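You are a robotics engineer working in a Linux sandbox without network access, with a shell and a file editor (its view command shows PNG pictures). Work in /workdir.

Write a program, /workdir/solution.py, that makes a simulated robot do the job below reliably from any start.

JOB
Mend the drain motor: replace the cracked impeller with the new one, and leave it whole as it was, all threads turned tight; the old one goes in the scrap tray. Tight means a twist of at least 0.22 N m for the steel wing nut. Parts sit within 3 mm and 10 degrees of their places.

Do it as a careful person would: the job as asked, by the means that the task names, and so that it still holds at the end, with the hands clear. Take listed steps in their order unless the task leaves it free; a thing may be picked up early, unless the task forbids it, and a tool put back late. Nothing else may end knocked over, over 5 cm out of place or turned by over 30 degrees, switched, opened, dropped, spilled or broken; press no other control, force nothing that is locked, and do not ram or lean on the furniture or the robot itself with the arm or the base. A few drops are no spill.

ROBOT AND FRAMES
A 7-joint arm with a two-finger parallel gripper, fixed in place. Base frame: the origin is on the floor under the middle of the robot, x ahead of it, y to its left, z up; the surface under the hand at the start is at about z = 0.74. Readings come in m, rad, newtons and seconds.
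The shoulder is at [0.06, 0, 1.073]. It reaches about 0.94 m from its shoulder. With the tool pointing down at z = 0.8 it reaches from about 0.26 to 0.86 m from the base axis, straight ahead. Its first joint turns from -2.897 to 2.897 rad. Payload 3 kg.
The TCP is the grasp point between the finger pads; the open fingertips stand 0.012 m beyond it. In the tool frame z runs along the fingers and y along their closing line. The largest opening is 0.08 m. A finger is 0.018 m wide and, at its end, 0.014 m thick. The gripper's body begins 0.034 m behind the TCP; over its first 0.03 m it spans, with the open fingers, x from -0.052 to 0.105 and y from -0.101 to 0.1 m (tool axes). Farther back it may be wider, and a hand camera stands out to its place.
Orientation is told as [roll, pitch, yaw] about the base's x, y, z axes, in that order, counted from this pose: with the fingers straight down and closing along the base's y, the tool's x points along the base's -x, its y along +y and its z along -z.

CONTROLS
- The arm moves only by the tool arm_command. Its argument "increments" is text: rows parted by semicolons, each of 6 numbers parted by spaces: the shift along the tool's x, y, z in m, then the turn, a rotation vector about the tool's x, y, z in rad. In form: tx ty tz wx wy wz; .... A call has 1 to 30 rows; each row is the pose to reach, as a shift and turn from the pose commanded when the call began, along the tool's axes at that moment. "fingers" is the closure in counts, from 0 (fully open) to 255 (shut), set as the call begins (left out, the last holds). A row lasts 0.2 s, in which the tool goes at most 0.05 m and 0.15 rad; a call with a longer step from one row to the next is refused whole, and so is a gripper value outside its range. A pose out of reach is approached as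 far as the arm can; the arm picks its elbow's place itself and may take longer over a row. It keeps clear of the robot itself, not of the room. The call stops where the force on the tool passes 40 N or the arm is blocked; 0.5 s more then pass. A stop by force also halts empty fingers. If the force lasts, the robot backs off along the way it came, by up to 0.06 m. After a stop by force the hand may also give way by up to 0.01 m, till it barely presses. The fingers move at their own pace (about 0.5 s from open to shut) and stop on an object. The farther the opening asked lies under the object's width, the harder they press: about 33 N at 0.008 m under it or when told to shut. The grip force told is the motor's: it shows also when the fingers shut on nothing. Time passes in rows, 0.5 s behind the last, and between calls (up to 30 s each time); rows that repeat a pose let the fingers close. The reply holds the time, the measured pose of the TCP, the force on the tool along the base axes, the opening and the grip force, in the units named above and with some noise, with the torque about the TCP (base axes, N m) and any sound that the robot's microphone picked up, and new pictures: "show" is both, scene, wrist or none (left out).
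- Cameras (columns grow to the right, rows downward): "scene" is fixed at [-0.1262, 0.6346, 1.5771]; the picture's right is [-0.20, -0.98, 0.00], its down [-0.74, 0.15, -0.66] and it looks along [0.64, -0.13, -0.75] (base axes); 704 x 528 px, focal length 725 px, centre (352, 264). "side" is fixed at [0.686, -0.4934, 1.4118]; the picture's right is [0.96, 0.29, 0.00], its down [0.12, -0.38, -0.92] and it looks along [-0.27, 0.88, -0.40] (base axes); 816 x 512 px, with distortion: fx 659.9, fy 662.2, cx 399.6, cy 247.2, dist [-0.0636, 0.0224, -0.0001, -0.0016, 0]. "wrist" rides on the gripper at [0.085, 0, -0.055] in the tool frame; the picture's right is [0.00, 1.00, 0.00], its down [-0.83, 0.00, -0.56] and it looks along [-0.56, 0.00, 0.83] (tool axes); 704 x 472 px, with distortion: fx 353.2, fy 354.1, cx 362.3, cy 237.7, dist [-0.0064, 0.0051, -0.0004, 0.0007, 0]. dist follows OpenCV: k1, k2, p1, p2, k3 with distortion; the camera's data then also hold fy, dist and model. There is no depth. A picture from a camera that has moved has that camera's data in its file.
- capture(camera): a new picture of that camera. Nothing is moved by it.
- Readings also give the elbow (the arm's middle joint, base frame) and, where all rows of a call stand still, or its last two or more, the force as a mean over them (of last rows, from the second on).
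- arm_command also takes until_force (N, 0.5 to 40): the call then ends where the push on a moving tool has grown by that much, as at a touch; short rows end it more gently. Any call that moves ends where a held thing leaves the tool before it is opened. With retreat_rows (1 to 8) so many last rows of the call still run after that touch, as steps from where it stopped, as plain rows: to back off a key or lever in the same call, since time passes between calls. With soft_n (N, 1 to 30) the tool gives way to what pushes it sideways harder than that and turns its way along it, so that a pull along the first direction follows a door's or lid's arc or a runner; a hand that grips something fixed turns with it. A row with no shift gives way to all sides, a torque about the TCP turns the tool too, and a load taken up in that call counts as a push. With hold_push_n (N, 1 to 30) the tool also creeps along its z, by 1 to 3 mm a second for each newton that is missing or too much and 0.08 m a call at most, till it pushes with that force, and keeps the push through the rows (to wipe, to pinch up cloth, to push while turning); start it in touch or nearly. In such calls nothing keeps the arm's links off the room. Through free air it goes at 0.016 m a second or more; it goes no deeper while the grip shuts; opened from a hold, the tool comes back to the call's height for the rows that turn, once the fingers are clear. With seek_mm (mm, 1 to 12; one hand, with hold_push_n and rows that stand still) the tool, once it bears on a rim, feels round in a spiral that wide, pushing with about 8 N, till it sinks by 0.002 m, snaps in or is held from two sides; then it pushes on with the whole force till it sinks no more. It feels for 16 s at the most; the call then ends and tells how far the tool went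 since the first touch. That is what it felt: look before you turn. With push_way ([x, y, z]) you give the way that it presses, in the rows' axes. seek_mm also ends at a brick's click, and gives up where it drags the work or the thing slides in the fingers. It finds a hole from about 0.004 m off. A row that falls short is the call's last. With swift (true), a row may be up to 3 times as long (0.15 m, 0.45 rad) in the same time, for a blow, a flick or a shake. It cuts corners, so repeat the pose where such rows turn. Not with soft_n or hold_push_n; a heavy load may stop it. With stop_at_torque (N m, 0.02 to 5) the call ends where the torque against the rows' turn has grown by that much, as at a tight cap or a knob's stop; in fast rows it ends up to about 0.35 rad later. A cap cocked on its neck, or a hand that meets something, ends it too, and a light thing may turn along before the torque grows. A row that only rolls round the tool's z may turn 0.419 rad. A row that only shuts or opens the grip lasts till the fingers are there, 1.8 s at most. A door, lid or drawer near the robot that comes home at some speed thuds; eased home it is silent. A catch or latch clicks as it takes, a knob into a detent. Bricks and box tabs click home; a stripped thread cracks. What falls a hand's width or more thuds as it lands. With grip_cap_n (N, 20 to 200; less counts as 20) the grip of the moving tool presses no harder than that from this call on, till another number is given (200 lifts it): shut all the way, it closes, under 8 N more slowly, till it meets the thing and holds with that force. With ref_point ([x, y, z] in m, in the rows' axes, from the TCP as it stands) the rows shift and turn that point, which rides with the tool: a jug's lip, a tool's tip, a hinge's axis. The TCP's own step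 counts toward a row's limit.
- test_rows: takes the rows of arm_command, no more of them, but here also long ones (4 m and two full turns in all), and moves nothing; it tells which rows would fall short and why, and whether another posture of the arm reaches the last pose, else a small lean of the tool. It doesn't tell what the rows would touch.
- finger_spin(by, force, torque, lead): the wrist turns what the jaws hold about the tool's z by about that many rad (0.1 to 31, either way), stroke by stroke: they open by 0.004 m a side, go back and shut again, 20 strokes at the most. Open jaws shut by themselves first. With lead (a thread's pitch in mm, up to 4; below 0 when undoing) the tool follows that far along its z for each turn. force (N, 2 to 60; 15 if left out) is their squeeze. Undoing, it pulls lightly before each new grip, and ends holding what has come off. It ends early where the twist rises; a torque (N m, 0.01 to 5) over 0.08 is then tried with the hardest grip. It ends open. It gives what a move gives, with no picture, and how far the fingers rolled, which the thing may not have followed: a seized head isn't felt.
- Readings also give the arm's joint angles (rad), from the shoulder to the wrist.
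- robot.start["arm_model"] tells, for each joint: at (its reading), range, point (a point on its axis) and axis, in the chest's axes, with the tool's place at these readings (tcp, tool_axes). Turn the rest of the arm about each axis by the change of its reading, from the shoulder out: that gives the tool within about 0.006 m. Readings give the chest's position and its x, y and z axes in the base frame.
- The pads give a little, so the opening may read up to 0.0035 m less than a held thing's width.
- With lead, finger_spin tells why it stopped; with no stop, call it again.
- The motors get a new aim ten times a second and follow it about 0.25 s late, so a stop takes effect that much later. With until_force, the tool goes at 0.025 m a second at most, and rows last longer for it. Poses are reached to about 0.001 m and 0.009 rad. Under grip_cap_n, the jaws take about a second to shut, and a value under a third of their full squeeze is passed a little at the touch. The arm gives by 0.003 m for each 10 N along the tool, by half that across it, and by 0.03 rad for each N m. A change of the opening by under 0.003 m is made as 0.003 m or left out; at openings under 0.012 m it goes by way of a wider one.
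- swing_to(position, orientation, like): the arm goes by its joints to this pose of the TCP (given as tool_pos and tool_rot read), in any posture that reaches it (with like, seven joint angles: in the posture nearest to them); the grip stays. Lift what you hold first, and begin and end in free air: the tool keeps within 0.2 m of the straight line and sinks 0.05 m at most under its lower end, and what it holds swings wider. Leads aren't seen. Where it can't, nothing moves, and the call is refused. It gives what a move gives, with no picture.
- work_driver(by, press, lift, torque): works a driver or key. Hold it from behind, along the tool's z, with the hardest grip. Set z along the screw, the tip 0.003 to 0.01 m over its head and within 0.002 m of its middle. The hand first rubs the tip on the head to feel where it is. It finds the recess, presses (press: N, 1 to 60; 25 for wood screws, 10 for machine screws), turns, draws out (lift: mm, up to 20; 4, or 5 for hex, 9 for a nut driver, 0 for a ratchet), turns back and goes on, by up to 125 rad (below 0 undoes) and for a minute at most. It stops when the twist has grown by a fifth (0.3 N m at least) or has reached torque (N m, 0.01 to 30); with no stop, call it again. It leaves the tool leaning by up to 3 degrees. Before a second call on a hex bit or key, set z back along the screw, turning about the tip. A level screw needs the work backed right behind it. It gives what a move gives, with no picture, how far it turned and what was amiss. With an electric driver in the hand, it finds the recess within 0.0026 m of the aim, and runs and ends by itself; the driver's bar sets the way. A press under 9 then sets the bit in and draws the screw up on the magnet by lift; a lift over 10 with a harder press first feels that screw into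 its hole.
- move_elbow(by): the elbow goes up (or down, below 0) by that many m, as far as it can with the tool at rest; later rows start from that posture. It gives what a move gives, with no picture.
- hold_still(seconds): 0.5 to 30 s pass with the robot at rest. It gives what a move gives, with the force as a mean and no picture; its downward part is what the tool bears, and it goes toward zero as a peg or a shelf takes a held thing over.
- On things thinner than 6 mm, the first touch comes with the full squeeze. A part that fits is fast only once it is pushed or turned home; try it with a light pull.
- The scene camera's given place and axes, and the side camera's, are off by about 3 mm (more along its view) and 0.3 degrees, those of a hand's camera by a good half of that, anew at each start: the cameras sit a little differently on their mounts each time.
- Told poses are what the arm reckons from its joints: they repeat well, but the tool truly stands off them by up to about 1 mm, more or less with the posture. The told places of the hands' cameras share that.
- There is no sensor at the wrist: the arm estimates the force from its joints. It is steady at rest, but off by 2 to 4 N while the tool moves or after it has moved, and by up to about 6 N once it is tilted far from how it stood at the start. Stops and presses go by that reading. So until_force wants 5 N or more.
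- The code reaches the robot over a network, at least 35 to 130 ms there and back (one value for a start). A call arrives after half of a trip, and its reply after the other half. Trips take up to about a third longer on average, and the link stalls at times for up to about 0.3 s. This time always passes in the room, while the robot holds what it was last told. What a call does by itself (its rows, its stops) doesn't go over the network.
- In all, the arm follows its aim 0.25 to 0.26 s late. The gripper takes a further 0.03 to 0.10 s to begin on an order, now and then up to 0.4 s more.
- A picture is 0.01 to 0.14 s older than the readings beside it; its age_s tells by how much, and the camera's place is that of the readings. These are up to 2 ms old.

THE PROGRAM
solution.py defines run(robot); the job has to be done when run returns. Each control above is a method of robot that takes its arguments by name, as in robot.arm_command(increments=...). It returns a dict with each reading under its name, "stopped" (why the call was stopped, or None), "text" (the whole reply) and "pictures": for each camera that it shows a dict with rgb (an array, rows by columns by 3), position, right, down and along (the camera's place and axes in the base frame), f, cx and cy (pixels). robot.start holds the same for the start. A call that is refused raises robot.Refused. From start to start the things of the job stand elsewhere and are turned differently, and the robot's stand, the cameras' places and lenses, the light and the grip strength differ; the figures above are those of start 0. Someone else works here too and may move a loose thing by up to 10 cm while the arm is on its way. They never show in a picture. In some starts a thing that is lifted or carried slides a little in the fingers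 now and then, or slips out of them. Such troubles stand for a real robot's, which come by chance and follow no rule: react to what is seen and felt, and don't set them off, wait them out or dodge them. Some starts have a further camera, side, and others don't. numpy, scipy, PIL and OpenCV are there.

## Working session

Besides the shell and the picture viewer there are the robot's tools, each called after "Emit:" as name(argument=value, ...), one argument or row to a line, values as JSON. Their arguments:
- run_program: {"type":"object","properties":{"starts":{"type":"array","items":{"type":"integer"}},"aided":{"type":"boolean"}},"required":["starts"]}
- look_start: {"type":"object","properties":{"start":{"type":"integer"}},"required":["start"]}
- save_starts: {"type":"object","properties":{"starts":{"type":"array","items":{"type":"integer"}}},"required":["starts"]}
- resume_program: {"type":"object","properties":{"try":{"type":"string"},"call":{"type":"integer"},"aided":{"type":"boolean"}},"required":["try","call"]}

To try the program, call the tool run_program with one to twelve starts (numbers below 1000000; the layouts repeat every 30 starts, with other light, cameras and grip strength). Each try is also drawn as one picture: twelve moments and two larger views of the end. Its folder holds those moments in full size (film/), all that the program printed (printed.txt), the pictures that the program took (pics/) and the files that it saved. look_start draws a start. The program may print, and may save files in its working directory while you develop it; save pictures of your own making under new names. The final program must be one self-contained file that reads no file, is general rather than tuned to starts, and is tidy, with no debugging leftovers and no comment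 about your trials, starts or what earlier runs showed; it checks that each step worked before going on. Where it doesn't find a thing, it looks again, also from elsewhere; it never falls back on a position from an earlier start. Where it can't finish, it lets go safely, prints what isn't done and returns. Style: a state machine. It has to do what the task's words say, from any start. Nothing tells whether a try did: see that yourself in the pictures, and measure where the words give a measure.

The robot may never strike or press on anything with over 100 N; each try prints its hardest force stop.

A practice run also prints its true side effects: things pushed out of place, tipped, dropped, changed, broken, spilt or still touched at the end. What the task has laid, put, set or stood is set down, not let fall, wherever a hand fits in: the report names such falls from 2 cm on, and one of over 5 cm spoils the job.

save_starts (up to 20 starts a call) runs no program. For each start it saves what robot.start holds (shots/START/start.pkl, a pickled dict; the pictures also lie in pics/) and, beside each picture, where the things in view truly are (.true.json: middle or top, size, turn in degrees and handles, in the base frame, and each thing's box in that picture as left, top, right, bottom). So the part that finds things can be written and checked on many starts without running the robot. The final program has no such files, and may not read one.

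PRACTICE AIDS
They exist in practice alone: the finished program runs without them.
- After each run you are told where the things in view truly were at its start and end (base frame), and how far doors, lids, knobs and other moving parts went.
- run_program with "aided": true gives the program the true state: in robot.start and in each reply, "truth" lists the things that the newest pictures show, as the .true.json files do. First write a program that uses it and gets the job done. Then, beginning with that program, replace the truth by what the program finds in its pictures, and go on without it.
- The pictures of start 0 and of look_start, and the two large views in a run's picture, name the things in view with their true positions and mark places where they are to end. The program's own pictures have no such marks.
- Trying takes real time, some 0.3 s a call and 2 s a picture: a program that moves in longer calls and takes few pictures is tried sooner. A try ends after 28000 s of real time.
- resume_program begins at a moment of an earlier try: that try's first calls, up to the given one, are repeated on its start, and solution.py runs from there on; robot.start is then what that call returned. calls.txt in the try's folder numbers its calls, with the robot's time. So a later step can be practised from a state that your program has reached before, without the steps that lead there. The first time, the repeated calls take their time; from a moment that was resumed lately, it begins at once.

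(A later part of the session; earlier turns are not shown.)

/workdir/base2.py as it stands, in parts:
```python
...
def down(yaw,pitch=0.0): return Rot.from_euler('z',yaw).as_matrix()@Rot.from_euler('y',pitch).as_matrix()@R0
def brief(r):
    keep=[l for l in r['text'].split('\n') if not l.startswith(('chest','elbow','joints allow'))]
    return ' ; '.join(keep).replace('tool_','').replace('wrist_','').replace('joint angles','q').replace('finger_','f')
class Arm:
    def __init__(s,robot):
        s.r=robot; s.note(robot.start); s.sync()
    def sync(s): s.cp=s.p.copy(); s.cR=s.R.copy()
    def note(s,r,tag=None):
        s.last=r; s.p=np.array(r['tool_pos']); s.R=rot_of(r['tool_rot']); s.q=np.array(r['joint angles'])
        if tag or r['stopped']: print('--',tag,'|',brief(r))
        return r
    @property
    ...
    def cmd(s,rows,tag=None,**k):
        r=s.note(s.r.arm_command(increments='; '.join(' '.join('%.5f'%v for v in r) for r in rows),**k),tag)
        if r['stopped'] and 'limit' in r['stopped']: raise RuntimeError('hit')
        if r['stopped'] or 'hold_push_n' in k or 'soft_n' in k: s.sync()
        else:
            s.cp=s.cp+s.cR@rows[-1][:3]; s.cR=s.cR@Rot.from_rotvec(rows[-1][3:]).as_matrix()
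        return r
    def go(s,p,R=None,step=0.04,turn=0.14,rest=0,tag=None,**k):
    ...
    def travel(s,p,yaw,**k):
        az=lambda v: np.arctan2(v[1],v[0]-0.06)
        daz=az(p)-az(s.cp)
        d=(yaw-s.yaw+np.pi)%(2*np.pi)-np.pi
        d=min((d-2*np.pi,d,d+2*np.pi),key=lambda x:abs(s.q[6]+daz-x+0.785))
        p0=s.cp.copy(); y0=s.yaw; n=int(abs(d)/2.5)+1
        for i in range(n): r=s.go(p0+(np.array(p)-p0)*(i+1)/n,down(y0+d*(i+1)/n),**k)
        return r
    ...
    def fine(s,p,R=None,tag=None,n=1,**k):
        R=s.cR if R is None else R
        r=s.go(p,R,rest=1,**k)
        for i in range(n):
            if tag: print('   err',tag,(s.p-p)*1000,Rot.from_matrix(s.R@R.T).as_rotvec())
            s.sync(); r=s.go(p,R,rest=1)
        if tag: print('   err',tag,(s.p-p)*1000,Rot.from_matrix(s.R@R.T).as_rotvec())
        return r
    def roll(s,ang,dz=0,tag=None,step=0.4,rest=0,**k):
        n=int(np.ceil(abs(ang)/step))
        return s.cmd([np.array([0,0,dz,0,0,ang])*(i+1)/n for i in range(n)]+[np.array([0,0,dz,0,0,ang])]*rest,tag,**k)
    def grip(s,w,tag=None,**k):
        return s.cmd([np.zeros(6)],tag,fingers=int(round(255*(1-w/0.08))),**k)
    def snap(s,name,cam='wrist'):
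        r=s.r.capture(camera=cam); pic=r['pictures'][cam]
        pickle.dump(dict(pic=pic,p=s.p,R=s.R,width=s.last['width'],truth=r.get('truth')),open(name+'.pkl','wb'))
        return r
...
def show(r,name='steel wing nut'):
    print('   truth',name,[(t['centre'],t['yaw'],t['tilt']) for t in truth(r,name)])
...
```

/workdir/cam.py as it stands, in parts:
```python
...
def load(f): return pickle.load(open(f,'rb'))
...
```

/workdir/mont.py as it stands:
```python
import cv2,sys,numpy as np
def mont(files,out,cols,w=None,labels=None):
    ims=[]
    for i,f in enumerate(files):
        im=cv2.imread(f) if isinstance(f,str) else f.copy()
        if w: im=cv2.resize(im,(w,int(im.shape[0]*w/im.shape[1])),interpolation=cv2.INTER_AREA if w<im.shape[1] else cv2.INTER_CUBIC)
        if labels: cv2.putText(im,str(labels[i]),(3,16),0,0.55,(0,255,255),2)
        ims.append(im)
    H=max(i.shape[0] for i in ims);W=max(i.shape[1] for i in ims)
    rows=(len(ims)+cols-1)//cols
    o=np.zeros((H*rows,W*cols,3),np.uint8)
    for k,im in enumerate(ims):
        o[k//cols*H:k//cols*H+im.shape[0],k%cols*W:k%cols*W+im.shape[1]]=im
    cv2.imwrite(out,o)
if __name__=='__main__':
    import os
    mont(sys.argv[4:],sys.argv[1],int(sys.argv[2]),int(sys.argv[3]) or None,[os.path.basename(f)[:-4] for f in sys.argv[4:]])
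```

```bash
cd /workdir; d=$(ls -d runs/* | tail -1); echo $d; cut -c1-400 $d/printed.txt | head -70
```

```text
runs/007_start1
-- elbow | time_s: 281.3 ; pos: [0.2201, 0.5218, 0.9361] ; rot: [0.004, 0.0, -2.208] ; force: [-0.3, 1.7, 0.5] ; torque: [-0.21, -0.04, 0.12] ; width: 0.0133 ; fforce: 39.7 ; q: [0.428, 0.272, 0.857, 2.211, -0.298, 0.773, -2.592] ; out of reach, approached as far as the arm can: row 1
   elbow [0.159, 0.113, 1.3631]
-- travel | time_s: 284.4 ; pos: [0.1279, 0.529, 0.9333] ; rot: [0.002, -0.002, 2.436] ; force: [2.7, 1.2, 1.1] ; torque: [-0.02, 0.18, -0.11] ; width: 0.0133 ; fforce: 40.0 ; q: [0.74, 0.199, 0.705, 2.262, -0.19, 0.738, -0.859]
-- travel | time_s: 287.4 ; pos: [0.0351, 0.5366, 0.9307] ; rot: [0.001, 0.001, 0.794] ; force: [1.2, 0.8, 1.5] ; torque: [-0.12, 0.1, 0.02] ; width: 0.0133 ; fforce: 40.4 ; q: [1.042, 0.197, 0.578, 2.251, -0.159, 0.73, 0.934]
-- elbow | time_s: 288.3 ; pos: [0.035, 0.5367, 0.9306] ; rot: [0.002, 0.002, 0.787] ; force: [0.4, 0.5, 1.8] ; torque: [-0.12, -0.01, 0.02] ; width: 0.0133 ; fforce: 39.8 ; q: [1.042, 0.197, 0.578, 2.251, -0.157, 0.73, 0.941] ; out of reach, approached as far as the arm can: row 1
   elbow [0.087, 0.1351, 1.3691]
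   err park [-0.6258 -0.7685  0.3   ] [ 0.      0.0028 -0.0004]
   err park [-0.3258  0.0315  0.3   ] [-0.      0.0028  0.0016]
-- touch | time_s: 293.3 ; pos: [0.0352, 0.5377, 0.7551] ; rot: [0.002, 0.002, 0.787] ; force: [0.7, 1.0, 2.9] ; torque: [-0.13, 0.15, 0.18] ; width: 0.0133 ; fforce: 39.6 ; q: [1.225, 0.614, 0.337, 2.196, -0.497, 0.403, 1.18] ; stopped in row 8: the force on the tool changed by as much as was asked; the commanded pose now lies on the row's line, as far along as the tool got
-- open | time_s: 294.3 ; pos: [0.0352, 0.5377, 0.7551] ; rot: [0.002, 0.002, 0.787] ; force: [0.8, 1.2, 1.8] ; mean force: [1.04, 1.21, 1.81] ; torque: [-0.09, 0.12, 0.19] ; width: 0.03 ; fforce: 0.1 ; q: [1.225, 0.614, 0.337, 2.196, -0.497, 0.403, 1.18]
   truth steel wing nut [([0.036, 0.538, 0.75], -135.0, 0), ([0.078, 0.496, 0.75], -135.0, 0)]
   err cover [ 0.1 -0.3  0.1] [-0.0014 -0.0014  0.0036]
   err cover [-0.2 -0.3  0.3] [-0.     -0.0028 -0.0054]
   err cover [-0.1  0.5  0.4] [ 0.     -0.0028  0.0036]
-- shut | time_s: 303.6 ; pos: [0.2615, 0.4813, 0.8824] ; rot: [-0.002, -0.002, 0.789] ; force: [0.1, 1.2, 1.4] ; mean force: [0.02, 1.12, 1.35] ; torque: [-0.13, 0.01, 0.09] ; width: 0.0266 ; fforce: 39.7 ; q: [0.766, 0.248, 0.4, 2.321, -0.173, 0.599, 0.51]
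-- lifted | time_s: 307.0 ; pos: [0.2616, 0.4815, 0.9503] ; rot: [-0.002, -0.002, 0.789] ; force: [0.1, -0.4, -1.7] ; torque: [0.08, 0.01, -0.12] ; width: 0.0266 ; fforce: 39.9 ; q: [0.74, 0.099, 0.436, 2.295, -0.065, 0.756, 0.433]
   truth impeller cover [([0.25, 0.47, 0.927], -45.0, 0)]
   err park [-0.1761  0.1076  0.9   ] [ 0.     -0.0028  0.0036]
   err park [ 0.6239 -0.0924  0.    ] [ 0.      0.0028 -0.0014]
-- touch | time_s: 314.8 ; pos: [0.1703, 0.6303, 0.7982] ; rot: [0.0, -0.002, 0.782] ; force: [1.3, 0.1, 1.8] ; torque: [-0.18, 0.1, 0.03] ; width: 0.0266 ; fforce: 40.1 ; q: [1.056, 0.712, 0.358, 1.836, -0.384, 0.66, 0.859] ; stopped in row 10: the force on the tool changed by as much as was asked; the commanded pose now lies on the row's line, as far along as the tool got
-- open | time_s: 315.8 ; pos: [0.1703, 0.6292, 0.7984] ; rot: [0.0, -0.002, 0.782] ; force: [1.3, 0.0, 1.5] ; mean force: [1.11, 0.02, 1.63] ; torque: [-0.15, 0.14, 0.1] ; width: 0.0597 ; fforce: 0.1 ; q: [1.054, 0.71, 0.358, 1.841, -0.384, 0.658, 0.859]
   truth impeller cover [([0.159, 0.619, 0.775], -45.0, 0)]
   truth cracked impeller [([0.262, 0.481, 0.84], -45.0, 0)]
   err imp [ 0.4  0.4 -0.5] [-0.0014 -0.0014 -0.    ]
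   err imp [ 0.4 -0.4  0.1] [-0.0014 -0.0014 -0.    ]
   err imp [ 0.4 -0.4  0.1] [-0.0014 -0.0014 -0.    ]
-- shut | time_s: 327.4 ; pos: [0.2618, 0.4806, 0.853] ; rot: [0.0, -0.002, 0.782] ; force: [-0.1, 2.5, 2.0] ; mean force: [-0.17, 2.62, 1.83] ; torque: [-0.23, 0.19, 0.19] ; width: 0.0148 ; fforce: 40.2 ; q: [0.761, 0.319, 0.393, 2.323, -0.239, 0.534, 0.562]
-- pull | time_s: 328.7 ; pos: [0.2616, 0.4807, 0.8561] ; rot: [-0.002, -0.002, 0.782] ; force: [0.8, 1.6, 2.0] ; mean force: [0.72, 1.56, 1.89] ; torque: [-0.19, 0.12, -0.04] ; width: 0.0148 ; fforce: 40.0 ; q: [0.759, 0.311, 0.396, 2.323, -0.234, 0.541, 0.559]
-- pull | time_s: 329.9 ; pos: [0.2615, 0.4806, 0.8591] ; rot: [-0.002, -0.002, 0.782] ; force: [1.0, 0.2, 1.7] ; mean force: [0.63, 0.52, 1.57] ; torque: [-0.17, 0.23, -0.04] ; width: 0.0148 ; fforce: 40.3 ; q: [0.757, 0.304, 0.4, 2.323, -0.229, 0.548, 0.553]
-- pull | time_s: 331.1 ; pos: [0.2617, 0.4809, 0.8625] ; rot: [-0.002, -0.002, 0.782] ; force: [1.1, 1.1, -0.5] ; mean force: [0.86, 1.04, -0.37] ; torque: [-0.19, 0.17, -0.17] ; width: 0.0148 ; fforce: 40.4 ; q: [0.754, 0.297, 0.403, 2.323, -0.223, 0.553, 0.55]
-- pull | time_s: 332.3 ; pos: [0.2616, 0.4809, 0.8655] ; rot: [-0.002, -0.002, 0.782] ; force: [1.5, 0.4, -1.4] ; mean force: [1.54, 0.08, -1.42] ; torque: [-0.07, 0.15, -0.1] ; width: 0.0148 ; fforce: 39.1 ; q: [0.752, 0.288, 0.407, 2.323, -0.216, 0.562, 0.546]
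-- pull | time_s: 333.6 ; pos: [0.2615, 0.4811, 0.868] ; rot: [-0.002, -0.002, 0.782] ; force: [0.6, -1.0, -0.9] ; mean force: [0.66, -0.74, -0.94] ; torque: [0.07, 0.15, -0.07] ; width: 0.0148 ; fforce: 40.1 ; q: [0.75, 0.283, 0.41, 2.323, -0.211, 0.565, 0.543]
-- pull | time_s: 334.8 ; pos: [0.2615, 0.4809, 0.8713] ; rot: [-0.002, -0.002, 0.782] ; force: [-0.2, 0.1, -1.0] ; mean force: [-0.02, 0.1, -0.75] ; torque: [0.01, 0.07, -0.21] ; width: 0.0148 ; fforce: 39.6 ; q: [0.747, 0.276, 0.412, 2.323, -0.204, 0.572, 0.538]
-- pull | time_s: 336.0 ; pos: [0.2617, 0.4811, 0.8748] ; rot: [-0.002, -0.002, 0.782] ; force: [-0.6, 0.5, -0.4] ; mean force: [-0.53, 0.56, -0.48] ; torque: [-0.1, -0.08, -0.07] ; width: 0.0148 ; fforce: 39.7 ; q: [0.745, 0.267, 0.415, 2.323, -0.199, 0.581, 0.532]
-- pull | time_s: 337.2 ; pos: [0.2617, 0.481, 0.8775] ; rot: [-0.002, -0.002, 0.782] ; force: [0.2, 0.0, -0.4] ; mean force: [0.06, 0.05, -0.24] ; torque: [-0.06, 0.03, -0.06] ; width: 0.0148 ; fforce: 40.2 ; q: [0.744, 0.26, 0.419, 2.323, -0.194, 0.586, 0.529]
   truth cracked impeller [([0.262, 0.48, 0.907], -45.0, 0)]
-- touch | time_s: 345.3 ; pos: [0.3788, 0.3155, 0.7712] ; rot: [0.0, -0.002, 0.782] ; force: [0.1, 1.2, 1.6] ; torque: [-0.17, -0.04, 0.01] ; width: 0.0148 ; fforce: 39.8 ; q: [0.571, 0.394, 0.157, 2.527, -0.271, 0.23, 0.197] ; stopped in row 12: the force on the tool changed by as much as was asked; the commanded pose now lies on the row's line, as far along as the tool got
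-- open | time_s: 346.4 ; pos: [0.3788, 0.3155, 0.7711] ; rot: [-0.002, -0.002, 0.782] ; force: [-0.1, 1.6, 1.0] ; mean force: [-0.07, 1.39, 1.26] ; torque: [-0.21, -0.09, 0.04] ; width: 0.0395 ; fforce: 0.1 ; q: [0.572, 0.394, 0.157, 2.527, -0.271, 0.23, 0.199]
   truth cracked impeller [([0.379, 0.316, 0.758], -45.0, 0)]
real 109.1790087223053
```

```bash
cd /workdir; python3 -c "
from mont import *
import pickle
N=['inside','bare0','bare1','bare2','bare3','bare4','parked1','coverheld','impheld']
ims=[cv2.rotate(pickle.load(open(f'runs/007_start1/{n}.pkl','rb'))['pic']['rgb'][:,:,::-1],cv2.ROTATE_180) for n in N]
mont(ims,'v/a.png',3,660,N)
"
```

```text
(no output)
```

View /workdir/v/a.png

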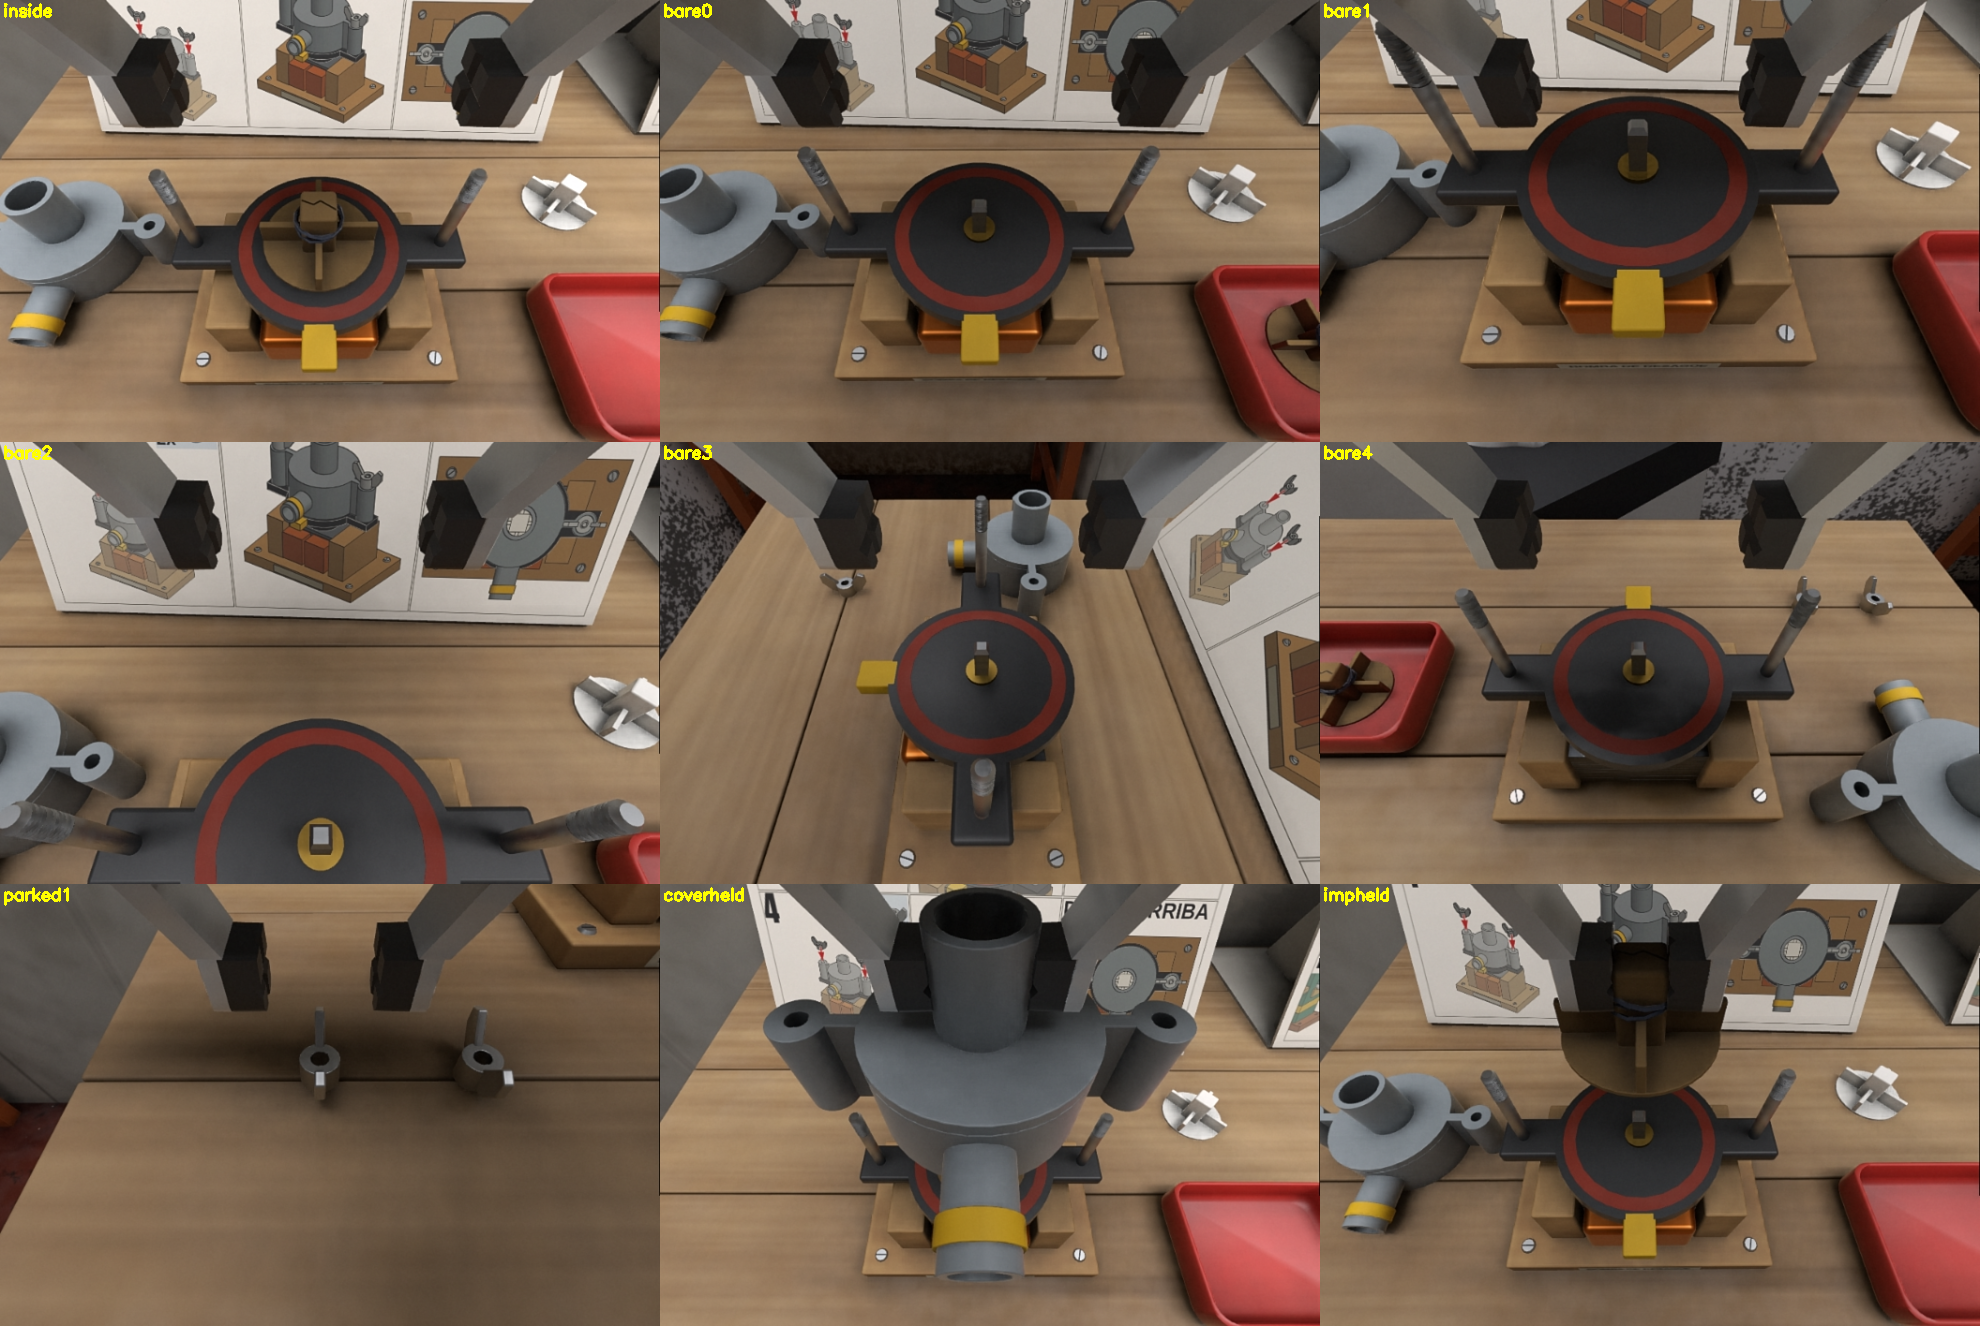

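```bash
cd /workdir; tail -2 runs/007_start1/calls.txt
python3 - <<'E'
s=open('base2.py').read()
i=s.index('def brief'); j=s.index('class Arm')
s=s[:i]+'''def brief(r):
    keep=[l for l in r['text'].split('\\n') if not l.startswith(('chest','elbow','joint','stops so'))]
    return ';'.join(keep).replace('tool_','').replace('wrist_','').replace('finger_','f').replace(', ',',').replace("the commanded pose now lies on the row's line,as far along as the tool got",'').replace('the force on the tool changed by as much as was asked','touch')
'''+s[j:]
open('base2.py','w').write(s)
E
cat > e5.py <<'E'
def run(robot):
    a=Arm(robot)
    imp=np.array([0.460,0.402,0]); iy=np.radians(177-180+90)
    a.travel(imp+0.93*Z,iy,fingers=150)
    a.fine(imp+0.767*Z)
    a.grip(0,'shut')
    a.go(imp+0.92*Z)
    a.travel(C+0.92*Z,yaw)
    show(a.snap('newheld'),'new impeller')
    for off,dy in [((0,0),0),((1,0),0),((2,0),0),((0,2),0),((3,0),0),((0,0),0.1),((0,0),0.2)]:
        p=C+(off[0]*b+off[1]*l)/1000
        a.fine(p+0.876*Z,down(yaw+dy))
        print('test',off,dy)
        a.go(p+0.848*Z,step=0.002,until_force=8,tag='touch')
        print('   at',(a.p-C)@b*1000,(a.p-C)@l*1000,a.p[2])
        if a.p[2]>0.857:
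            a.cmd([np.zeros(6)]*5,'seek',hold_push_n=10,seek_mm=4)
            print('   at',(a.p-C)@b*1000,(a.p-C)@l*1000,a.p[2])
        a.go(a.cp*[1,1,0]+0.88*Z,step=0.005,tag='up')
    a.fine(C+0.876*Z,down(yaw))
    a.go(C+0.848*Z,step=0.002,until_force=12,tag='touch')
    a.grip(0.035)
    a.go(C+0.91*Z); show(a.snap('newin'),'new impeller')
    a.go(C+0.95*Z,fingers=80)
    park=np.array([0.1703,0.6303,0])
    a.go(park+0.95*Z); a.fine(park+0.798*Z); a.grip(0,'shut')
    a.go(park+0.95*Z); a.go(C+0.95*Z)
    for off,dy in [((0,0),0),((1,0),0),((2,0),0),((0,2),0),((0,0),0.02),((0,0),0.05)]:
        p=C+(off[0]*b+off[1]*l)/1000
        a.fine(p+0.936*Z,down(yaw+dy))
        print('test cover',off,dy)
        a.go(p+0.878*Z,step=0.002,until_force=8,tag='touch')
        print('   at',(a.p-C)@b*1000,(a.p-C)@l*1000,a.p[2])
        if a.p[2]>0.89:
            a.cmd([np.zeros(6)]*5,'seek',hold_push_n=10,seek_mm=4)
            print('   at',(a.p-C)@b*1000,(a.p-C)@l*1000,a.p[2])
        a.go(a.cp*[1,1,0]+0.94*Z,step=0.005,tag='up')
    a.fine(C+0.936*Z,down(yaw))
    a.go(C+0.878*Z,step=0.002,until_force=8,tag='touch')
    show(a.snap('coverin'),'impeller cover')
E
cat base2.py e5.py > solution.py
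```

```text
244 374.2 s arm_command
245 375.2 s arm_command
```

Emit:
resume_program(
  try="runs/007_start1",
  call=245,
  aided=true,
)

```text
start 1: the program ran to its end; ended at 561 s after 84 calls; force stops 0; side effects: pump cover is still touched; picture: runs/008_start1/film.png
truly, at the start (base frame, m): new impeller middle [0.46, 0.402, 0.754], turned 177.0 degrees; impeller cover middle [0.25, 0.469, 0.859], turned -45.0 degrees; steel wing nut middle [0.221, 0.522, 0.872], turned -45.0 degrees; steel wing nut middle [0.303, 0.44, 0.872], turned -45.0 degrees; scrap tray top [0.378, 0.315, 0.744], turned -45.0 degrees; feed board middle [0.523, 0.163, 0.746], turned 45.0 degrees; feed board middle [0.576, 0.11, 0.746], turned 45.0 degrees; scrap tray middle [0.378, 0.315, 0.754], turned -45.0 degrees; pressure bar middle [0.622, 0.064, 0.747], turned 45.0 degrees; wringer leaflet middle [0.816, 0.3, 0.873], turned -45.0 degrees
truly, at the end (base frame, m): new impeller middle [0.262, 0.481, 0.84], turned 135.0 degrees; impeller cover middle [0.25, 0.47, 0.859], turned -45.0 degrees; steel wing nut middle [0.036, 0.538, 0.75], turned -135.0 degrees; steel wing nut middle [0.078, 0.496, 0.75], turned -135.0 degrees; cracked impeller middle [0.379, 0.316, 0.758], turned -45.0 degrees; scrap tray top [0.378, 0.315, 0.744], turned -45.0 degrees; scrap tray middle [0.378, 0.315, 0.754], turned -45.0 degrees; drain motor leaflet middle [0.449, 0.661, 0.873], turned -47.0 degrees; feed board middle [0.523, 0.163, 0.746], turned 45.0 degrees
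40.3;stopped in row 6: touch; 
   at 0.14142135623733304 1.8384776310850175 0.9303
-- seek | time_s: 519.3;pos: [0.2619,0.4821,0.8814];rot: [-0.002,-0.005,0.786];force: [-0.2,1.6,1.7];mean force: [0.25,0.6,4.48];torque: [-0.19,0.02,0.03];width: 0.0266;fforce: 39.9;the tool went since the first touch: [0.0018,-0.0001,-0.049];stopped in row 5: it sank and bears again,or is held from two sides; the commanded pose is now the measured one
   at 1.1313708498984691 0.707106781186509 0.8814
-- up | time_s: 522.4;pos: [0.2618,0.4822,0.9397];rot: [-0.002,-0.004,0.786];force: [0.0,0.6,-1.8];torque: [-0.15,-0.02,-0.27];width: 0.0266;fforce: 40.6
test cover (0, 0) 0.02
-- touch | time_s: 526.2;pos: [0.2618,0.4814,0.93];rot: [0.005,0.007,0.803];force: [-0.2,0.8,2.0];torque: [-0.04,0.12,-0.12];width: 0.0266;fforce: 40.1;stopped in row 6: touch; 
   at 0.5656854249492149 0.28284271247462717 0.93
-- seek | time_s: 532.3;pos: [0.2628,0.4815,0.8811];rot: [0.0,-0.007,0.782];force: [-0.7,-0.3,0.6];mean force: [-0.21,0.23,4.14];torque: [0.08,-0.03,0.12];width: 0.0266;fforce: 40.2;the tool went since the first touch: [0.0007,0.0005,-0.0483];stopped in row 5: it sank and bears again,or is held from two sides; the commanded pose is now the measured one
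   at 1.3435028842544101 -0.35355339059327395 0.8811
-- up | time_s: 535.3;pos: [0.2625,0.4815,0.9398];rot: [0.0,-0.005,0.782];force: [0.3,0.5,-1.4];torque: [-0.07,-0.05,-0.19];width: 0.0266;fforce: 39.5
test cover (0, 0) 0.05
-- touch | time_s: 539.1;pos: [0.2613,0.4807,0.9302];rot: [0.0,-0.001,0.838];force: [0.7,0.1,1.9];torque: [-0.03,-0.01,0.04];width: 0.0266;fforce: 40.0;stopped in row 6: touch; 
   at -0.2828427124746271 0.14142135623733318 0.9302
-- seek | time_s: 550.2;pos: [0.2648,0.4737,0.9219];rot: [0.138,-0.014,0.848];force: [0.2,0.7,0.0];mean force: [1.48,-1.32,7.93];torque: [-0.14,0.28,0.07];width: 0.0266;fforce: 40.2;the tool went since the first touch: [0.0034,-0.0074,-0.0083];stopped in row 5: it sank and bears again,or is held from two sides; the commanded pose is now the measured one
   at -2.7577164466275446 -7.2831998462214225 0.9219
-- up | time_s: 551.7;pos: [0.2661,0.4736,0.9396];rot: [0.138,-0.014,0.847];force: [0.9,1.2,-1.2];torque: [-0.17,0.1,-0.02];width: 0.0266;fforce: 40.1
-- touch | time_s: 560.7;pos: [0.2615,0.4821,0.8814];rot: [0.0,0.0,0.784];force: [1.0,-1.0,2.2];torque: [0.09,-0.12,0.13];width: 0.0266;fforce: 39.9;stopped in row 30: touch; 
   truth impeller cover [([0.25, 0.47, 0.859], -45.0, 0)]
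```

```bash
cd /workdir; d=$(ls -d runs/* | tail -1); echo $d; grep -v '^-- up' $d/printed.txt | cut -c1-420 | head -70
```

```text
runs/008_start1
-- shut | time_s: 380.9;pos: [0.461,0.4025,0.7682];rot: [-0.004,-0.005,1.522];force: [-0.1,0.6,1.3];mean force: [-0.5,0.78,1.29];torque: [-0.19,-0.03,-0.06];width: 0.0144;fforce: 40.3
   truth new impeller [([0.262, 0.479, 0.907], 136.0, 1)]
test (0, 0) 0
-- touch | time_s: 391.6;pos: [0.2616,0.481,0.8539];rot: [-0.002,0.003,0.78];force: [2.8,0.3,2.7];torque: [-0.17,0.32,0.45];width: 0.0148;fforce: 39.6;stopped in row 15: touch; 
   at 0.14142135623729393 0.14142135623729396 0.8539
test (1, 0) 0
-- touch | time_s: 398.8;pos: [0.2619,0.4812,0.8539];rot: [-0.002,0.005,0.787];force: [0.1,0.8,3.2];torque: [-0.21,0.17,0.28];width: 0.0148;fforce: 39.6;stopped in row 13: touch; 
   at 0.49497474683060727 0.07071067811864701 0.8539
test (2, 0) 0
-- touch | time_s: 404.4;pos: [0.2632,0.4823,0.8719];rot: [-0.004,-0.002,0.785];force: [2.3,1.6,1.5];torque: [-0.15,0.12,0.26];width: 0.0148;fforce: 39.9;stopped in row 5: touch; 
   at 2.1920310216782917 -0.07071067811864683 0.8719
-- seek | time_s: 409.3;pos: [0.2614,0.4809,0.854];rot: [-0.009,-0.003,0.785];force: [0.0,0.4,1.3];mean force: [0.76,0.08,7.12];torque: [0.01,0.27,0.13];width: 0.0148;fforce: 39.9;the tool went since the first touch: [-0.0016,-0.0017,-0.0179];stopped in row 5: it sank and bears again,or is held from two sides; the commanded pose is now the measured one
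   at -0.070710678118647 0.21213203435594088 0.854
test (0, 2) 0
-- touch | time_s: 414.9;pos: [0.2603,0.4833,0.8719];rot: [0.0,0.0,0.785];force: [1.7,-0.2,2.4];torque: [-0.03,0.34,0.22];width: 0.0148;fforce: 39.5;stopped in row 5: touch; 
   at 0.8485281374238419 2.6870057685088984 0.8719
-- seek | time_s: 419.3;pos: [0.2616,0.4811,0.8539];rot: [-0.004,-0.005,0.785];force: [0.0,-0.5,2.7];mean force: [0.93,-0.11,7.65];torque: [0.05,-0.03,-0.02];width: 0.0148;fforce: 39.7;the tool went since the first touch: [0.0013,-0.0021,-0.018];stopped in row 5: it sank and bears again,or is held from two sides; the commanded pose is now the measured one
   at 0.21213203435598013 0.21213203435598016 0.8539
test (3, 0) 0
-- touch | time_s: 424.7;pos: [0.263,0.4835,0.8717];rot: [0.003,0.0,0.785];force: [0.5,0.0,2.8];torque: [0.06,-0.17,-0.07];width: 0.0148;fforce: 39.4;stopped in row 5: touch; 
   at 2.899137802864839 0.9192388155424892 0.8717
-- seek | time_s: 430.1;pos: [0.2615,0.4815,0.854];rot: [-0.009,-0.004,0.786];force: [0.6,-0.4,2.1];mean force: [0.46,0.13,8.15];torque: [-0.07,0.12,0.03];width: 0.0148;fforce: 39.9;the tool went since the first touch: [-0.0017,-0.0021,-0.0179];stopped in row 5: it sank and bears again,or is held from two sides; the commanded pose is now the measured one
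   at 0.42426406871192096 0.565685424949215 0.854
test (0, 0) 0.1
-- touch | time_s: 437.6;pos: [0.2615,0.4809,0.8537];rot: [-0.003,-0.005,0.89];force: [0.6,1.0,1.6];torque: [-0.12,0.08,0.3];width: 0.0148;fforce: 40.1;stopped in row 15: touch; 
   at -1.6335947173374632e-17 0.14142135623729393 0.8537
test (0, 0) 0.2
-- touch | time_s: 443.4;pos: [0.262,0.4813,0.8699];rot: [0.002,0.003,0.983];force: [0.3,-0.9,3.5];torque: [0.03,0.01,0.16];width: 0.0148;fforce: 40.5;stopped in row 6: touch; 
   at 0.6363961030679012 0.07071067811864701 0.8699
-- seek | time_s: 452.8;pos: [0.2617,0.481,0.8539];rot: [0.003,-0.012,0.921];force: [1.6,-0.3,2.3];mean force: [0.74,-0.3,8.67];torque: [0.22,0.09,0.11];width: 0.0148;fforce: 40.2;the tool went since the first touch: [-0.0003,-0.0002,-0.0159];stopped in row 5: it sank and bears again,or is held from two sides; the commanded pose is now the measured one
   at 0.21213203435594088 0.07071067811864698 0.8539
-- touch | time_s: 460.4;pos: [0.2618,0.4812,0.8536];rot: [0.0,-0.003,0.784];force: [1.4,1.0,2.8];torque: [-0.15,0.12,0.06];width: 0.0148;fforce: 40.1;stopped in row 15: touch; 
   truth new impeller [([0.262, 0.481, 0.84], 135.0, 0)]
-- shut | time_s: 469.3;pos: [0.1701,0.6308,0.7977];rot: [0.0,-0.002,0.784];force: [-0.6,1.3,0.9];mean force: [0.15,0.93,1.41];torque: [-0.39,-0.16,-0.05];width: 0.0266;fforce: 40.0
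test cover (0, 0) 0
-- touch | time_s: 481.3;pos: [0.2614,0.4816,0.8813];rot: [0.0,-0.003,0.784];force: [0.6,1.4,2.7];torque: [-0.32,-0.02,0.21];width: 0.0266;fforce: 40.4;stopped in row 30: touch; 
   at 0.42426406871192096 0.7071067811865089 0.8813
test cover (1, 0) 0
-- touch | time_s: 493.2;pos: [0.2618,0.4819,0.8816];rot: [0.005,0.002,0.787];force: [2.3,-0.8,1.9];torque: [0.08,0.07,0.17];width: 0.0266;fforce: 40.0;stopped in row 30: touch; 
   at 0.919238815542489 0.6363961030679012 0.8816
test cover (2, 0) 0
-- touch | time_s: 500.2;pos: [0.2639,0.4827,0.9302];rot: [0.0,-0.002,0.785];force: [1.4,0.1,2.2];torque: [0.09,0.24,0.14];width: 0.0266;fforce: 40.0;stopped in row 6: touch; 
   at 2.9698484809835257 -0.28284271247462683 0.9302
-- seek | time_s: 506.7;pos: [0.2619,0.4821,0.8814];rot: [0.0,-0.005,0.785];force: [1.1,0.8,-0.2];mean force: [0.99,0.08,4.49];torque: [-0.04,0.21,0.05];width: 0.0266;fforce: 40.0;the tool went since the first touch: [-0.0022,-0.0008,-0.0491];stopped in row 5: it sank and bears again,or is held from two sides; the commanded pose is now the measured one
   at 1.1313708498984691 0.707106781186509 0.8814
test cover (0, 2) 0
-- touch | time_s: 513.5;pos: [0.2604,0.4822,0.9303];rot: [0.002,0.005,0.785];force: [0.3,0.6,1.9];torque: [-0.28,0.04,0.18];width: 0.0266;fforce: 40.3;stopped in row 6: touch; 
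   at 0.14142135623733304 1.8384776310850175 0.9303
-- seek | time_s: 519.3;pos: [0.2619,0.4821,0.8814];rot: [-0.002,-0.005,0.786];force: [-0.2,1.6,1.7];mean force: [0.25,0.6,4.48];torque: [-0.19,0.02,0.03];width: 0.0266;fforce: 39.9;the tool went since the first touch: [0.0018,-0.0001,-0.049];stopped in row 5: it sank and bears again,or is held from two sides; the commanded pose is now the measured one
   at 1.1313708498984691 0.707106781186509 0.8814
test cover (0, 0) 0.02
-- touch | time_s: 526.2;pos: [0.2618,0.4814,0.93];rot: [0.005,0.007,0.803];force: [-0.2,0.8,2.0];torque: [-0.04,0.12,-0.12];width: 0.0266;fforce: 40.1;stopped in row 6: touch; 
   at 0.5656854249492149 0.28284271247462717 0.93
-- seek | time_s: 532.3;pos: [0.2628,0.4815,0.8811];rot: [0.0,-0.007,0.782];force: [-0.7,-0.3,0.6];mean force: [-0.21,0.23,4.14];torque: [0.08,-0.03,0.12];width: 0.0266;fforce: 40.2;the tool went since the first touch: [0.0007,0.0005,-0.0483];stopped in row 5: it sank and bears again,or is held from two sides; the commanded pose is now the measured one
   at 1.3435028842544101 -0.35355339059327395 0.8811
test cover (0, 0) 0.05
-- touch | time_s: 539.1;pos: [0.2613,0.4807,0.9302];rot: [0.0,-0.001,0.838];force: [0.7,0.1,1.9];torque: [-0.03,-0.01,0.04];width: 0.0266;fforce: 40.0;stopped in row 6: touch; 
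   at -0.2828427124746271 0.14142135623733318 0.9302
-- seek | time_s: 550.2;pos: [0.2648,0.4737,0.9219];rot: [0.138,-0.014,0.848];force: [0.2,0.7,0.0];mean force: [1.48,-1.32,7.93];torque: [-0.14,0.28,0.07];width: 0.0266;fforce: 40.2;the tool went since the first touch: [0.0034,-0.0074,-0.0083];stopped in row 5: it sank and bears again,or is held from two sides; the commanded pose is now the measured one
   at -2.7577164466275446 -7.2831998462214225 0.9219
-- touch | time_s: 560.7;pos: [0.2615,0.4821,0.8814];rot: [0.0,0.0,0.784];force: [1.0,-1.0,2.2];torque: [0.09,-0.12,0.13];width: 0.0266;fforce: 39.9;stopped in row 30: touch; 
   truth impeller cover [([0.25, 0.47, 0.859], -45.0, 0)]
```

```bash
cd /workdir; tail -1 runs/008_start1/calls.txt
cat > e6.py <<'E'
def run(robot):
    a=Arm(robot)
    a.grip(0.05); a.go(C+0.95*Z); 
    park=np.array([0.0777,0.4959,0])
    a.go(park+0.95*Z,fingers=170); a.fine(park+0.755*Z); a.grip(0,'shut'); a.go(park+0.93*Z)
    n=C+0.058*l
    a.travel(n+0.93*Z,yaw+np.pi/2+0.9)
    a.fine(n+0.895*Z); show(a.snap('nutover'))
    for off in [(2,0),(0,1),(0,0)]:
        p=n+(off[0]*b+off[1]*l)/1000
        a.fine(p+0.892*Z)
        print('test',off)
        a.go(p+0.876*Z,step=0.001,until_force=6,tag='touch')
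        print('   at',(a.p-n)@b*1000,(a.p-n)@l*1000,a.p[2])
        a.cmd([np.zeros(6)]*5,'seek',hold_push_n=8,seek_mm=3)
        print('   at',(a.p-n)@b*1000,(a.p-n)@l*1000,a.p[2])
        if off!=(0,0): a.go(a.cp*[1,1,0]+0.895*Z,step=0.005,tag='up')
    show(a.snap('nuton'))
    a.go(a.cp-0.0015*Z,down(a.yaw),rest=2,tag='press')
    for k in range(16):
        r=a.roll(np.pi,0.0005,tag='turn%d'%k,step=0.4 if k<10 else 0.1,rest=1,stop_at_torque=0.3) if k<10 else a.roll(np.pi,0.0005,tag='turn%d'%k,step=0.11,stop_at_torque=0.3)
        if r['stopped']: break
        if k<2:
            z0=a.p[2]; c=a.cp.copy()
            a.go(a.p+0.003*Z,rest=2)
            print('   pull',k,'rise %.4f'%(a.p[2]-z0))
            a.go(c)
        up=np.array([0,0,-0.02,0,0,0]); w=np.array([0,0,0,0,0,-np.pi])
        a.cmd([up*0,up,up]+[up+w*(i+1)/8 for i in range(8)]+[up+w,up/2+w,w],fingers=178)
        a.grip(0)
    show(a.snap('nuttight'))
    a.note(robot.hold_still(seconds=1),'hold')
    for k in range(6):
        a.roll(0.06,rest=2,tag='more')
    show(a.snap('nuttight2'))
E
cat base2.py e6.py > solution.py
```

```text
329 560.8 s capture
```

Emit:
resume_program(
  try="runs/008_start1",
  call=329,
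  aided=true,
)

```text
start 1: the program ran to its end; ended at 722 s after 77 calls; force stops 0; side effects: pump nut1 is still touched; picture: runs/009_start1/film.png
truly, at the start (base frame, m): new impeller middle [0.46, 0.402, 0.754], turned 177.0 degrees; impeller cover middle [0.25, 0.469, 0.859], turned -45.0 degrees; steel wing nut middle [0.221, 0.522, 0.872], turned -45.0 degrees; steel wing nut middle [0.303, 0.44, 0.872], turned -45.0 degrees; scrap tray top [0.378, 0.315, 0.744], turned -45.0 degrees; feed board middle [0.523, 0.163, 0.746], turned 45.0 degrees; feed board middle [0.576, 0.11, 0.746], turned 45.0 degrees; scrap tray middle [0.378, 0.315, 0.754], turned -45.0 degrees; pressure bar middle [0.622, 0.064, 0.747], turned 45.0 degrees; wringer leaflet middle [0.816, 0.3, 0.873], turned -45.0 degrees
truly, at the end (base frame, m): new impeller middle [0.262, 0.481, 0.84], turned 135.0 degrees; impeller cover middle [0.25, 0.47, 0.859], turned -45.0 degrees; steel wing nut middle [0.036, 0.538, 0.75], turned -135.0 degrees; steel wing nut middle [0.221, 0.522, 0.872], turned -34.0 degrees; cracked impeller middle [0.379, 0.316, 0.758], turned -45.0 degrees; scrap tray top [0.378, 0.315, 0.744], turned -45.0 degrees; drain motor leaflet middle [0.449, 0.661, 0.873], turned -47.0 degrees; scrap tray middle [0.378, 0.315, 0.754], turned -45.0 degrees
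que: [-0.19,0.14,0.03];width: 0.0133;fforce: 39.5
-- turn7 | time_s: 668.4;pos: [0.2211,0.5219,0.8777];rot: [0.0,-0.003,0.098];force: [2.1,-0.2,0.0];torque: [0.05,-0.06,-0.01];width: 0.0133;fforce: 40.2
-- turn8 | time_s: 675.4;pos: [0.2212,0.5219,0.8775];rot: [0.0,0.0,0.1];force: [1.6,0.0,-0.1];torque: [-0.19,-0.05,0.12];width: 0.0133;fforce: 40.1
-- turn9 | time_s: 682.7;pos: [0.2209,0.5221,0.8765];rot: [0.0,-0.005,0.099];force: [3.7,0.4,0.7];torque: [-0.22,0.26,0.1];width: 0.0133;fforce: 39.9
-- turn10 | time_s: 694.4;pos: [0.2208,0.522,0.8765];rot: [-0.003,-0.004,0.101];force: [3.2,-1.6,0.3];torque: [-0.17,-0.08,0.07];width: 0.0133;fforce: 40.9
-- turn11 | time_s: 705.8;pos: [0.2206,0.522,0.8758];rot: [0.002,0.002,0.103];force: [-0.1,-0.4,2.6];torque: [-0.11,-0.15,0.3];width: 0.0133;fforce: 39.8
-- turn12 | time_s: 712.6;pos: [0.22,0.5222,0.8758];rot: [0.0,0.005,2.573];force: [-0.2,-0.5,1.1];torque: [0.05,-0.05,0.12];width: 0.0133;fforce: 40.0;stopped in row 8: the torque grew by the amount asked; the commanded pose is now the measured one
   truth steel wing nut [([0.036, 0.538, 0.75], -135.0, 0), ([0.221, 0.522, 0.872], -32.0, 0)]
-- hold | time_s: 714.3;pos: [0.22,0.5222,0.8759];rot: [0.0,0.005,2.576];force: [0.6,-0.2,0.9];mean force: [0.22,-0.88,1.39];torque: [0.0,-0.03,0.2];width: 0.0133;fforce: 40.3
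-- more | time_s: 715.6;pos: [0.2198,0.5224,0.8759];rot: [0.0,0.005,2.525];force: [0.7,0.9,1.6];mean force: [0.64,-0.18,1.7];torque: [-0.12,0.02,0.39];width: 0.0133;fforce: 40.1
-- more | time_s: 716.8;pos: [0.2198,0.5225,0.876];rot: [0.0,0.005,2.468];force: [-0.9,-0.6,1.8];mean force: [-0.07,0.24,1.25];torque: [-0.05,-0.09,0.19];width: 0.0133;fforce: 40.2
-- more | time_s: 718.0;pos: [0.2199,0.5225,0.8759];rot: [0.0,0.005,2.407];force: [0.6,-0.8,0.5];mean force: [0.96,-0.2,0.23];torque: [-0.09,0.05,0.36];width: 0.0137;fforce: 40.0
-- more | time_s: 719.2;pos: [0.22,0.5225,0.8759];rot: [0.0,0.005,2.342];force: [2.4,1.3,0.4];mean force: [1.23,-0.29,0.74];torque: [-0.16,-0.01,0.12];width: 0.0137;fforce: 40.1
-- more | time_s: 720.5;pos: [0.2199,0.5226,0.8759];rot: [0.0,0.005,2.283];force: [0.8,1.3,0.3];mean force: [-0.23,-0.54,0.66];torque: [-0.11,-0.16,0.27];width: 0.0137;fforce: 39.8
-- more | time_s: 721.7;pos: [0.2199,0.5227,0.8759];rot: [0.0,0.005,2.22];force: [1.7,1.5,0.8];mean force: [1.03,0.41,1.22];torque: [-0.14,0.05,0.17];width: 0.0141;fforce: 40.3
   truth steel wing nut [([0.036, 0.538, 0.75], -135.0, 0), ([0.221, 0.522, 0.872], -34.0, 0)]
```

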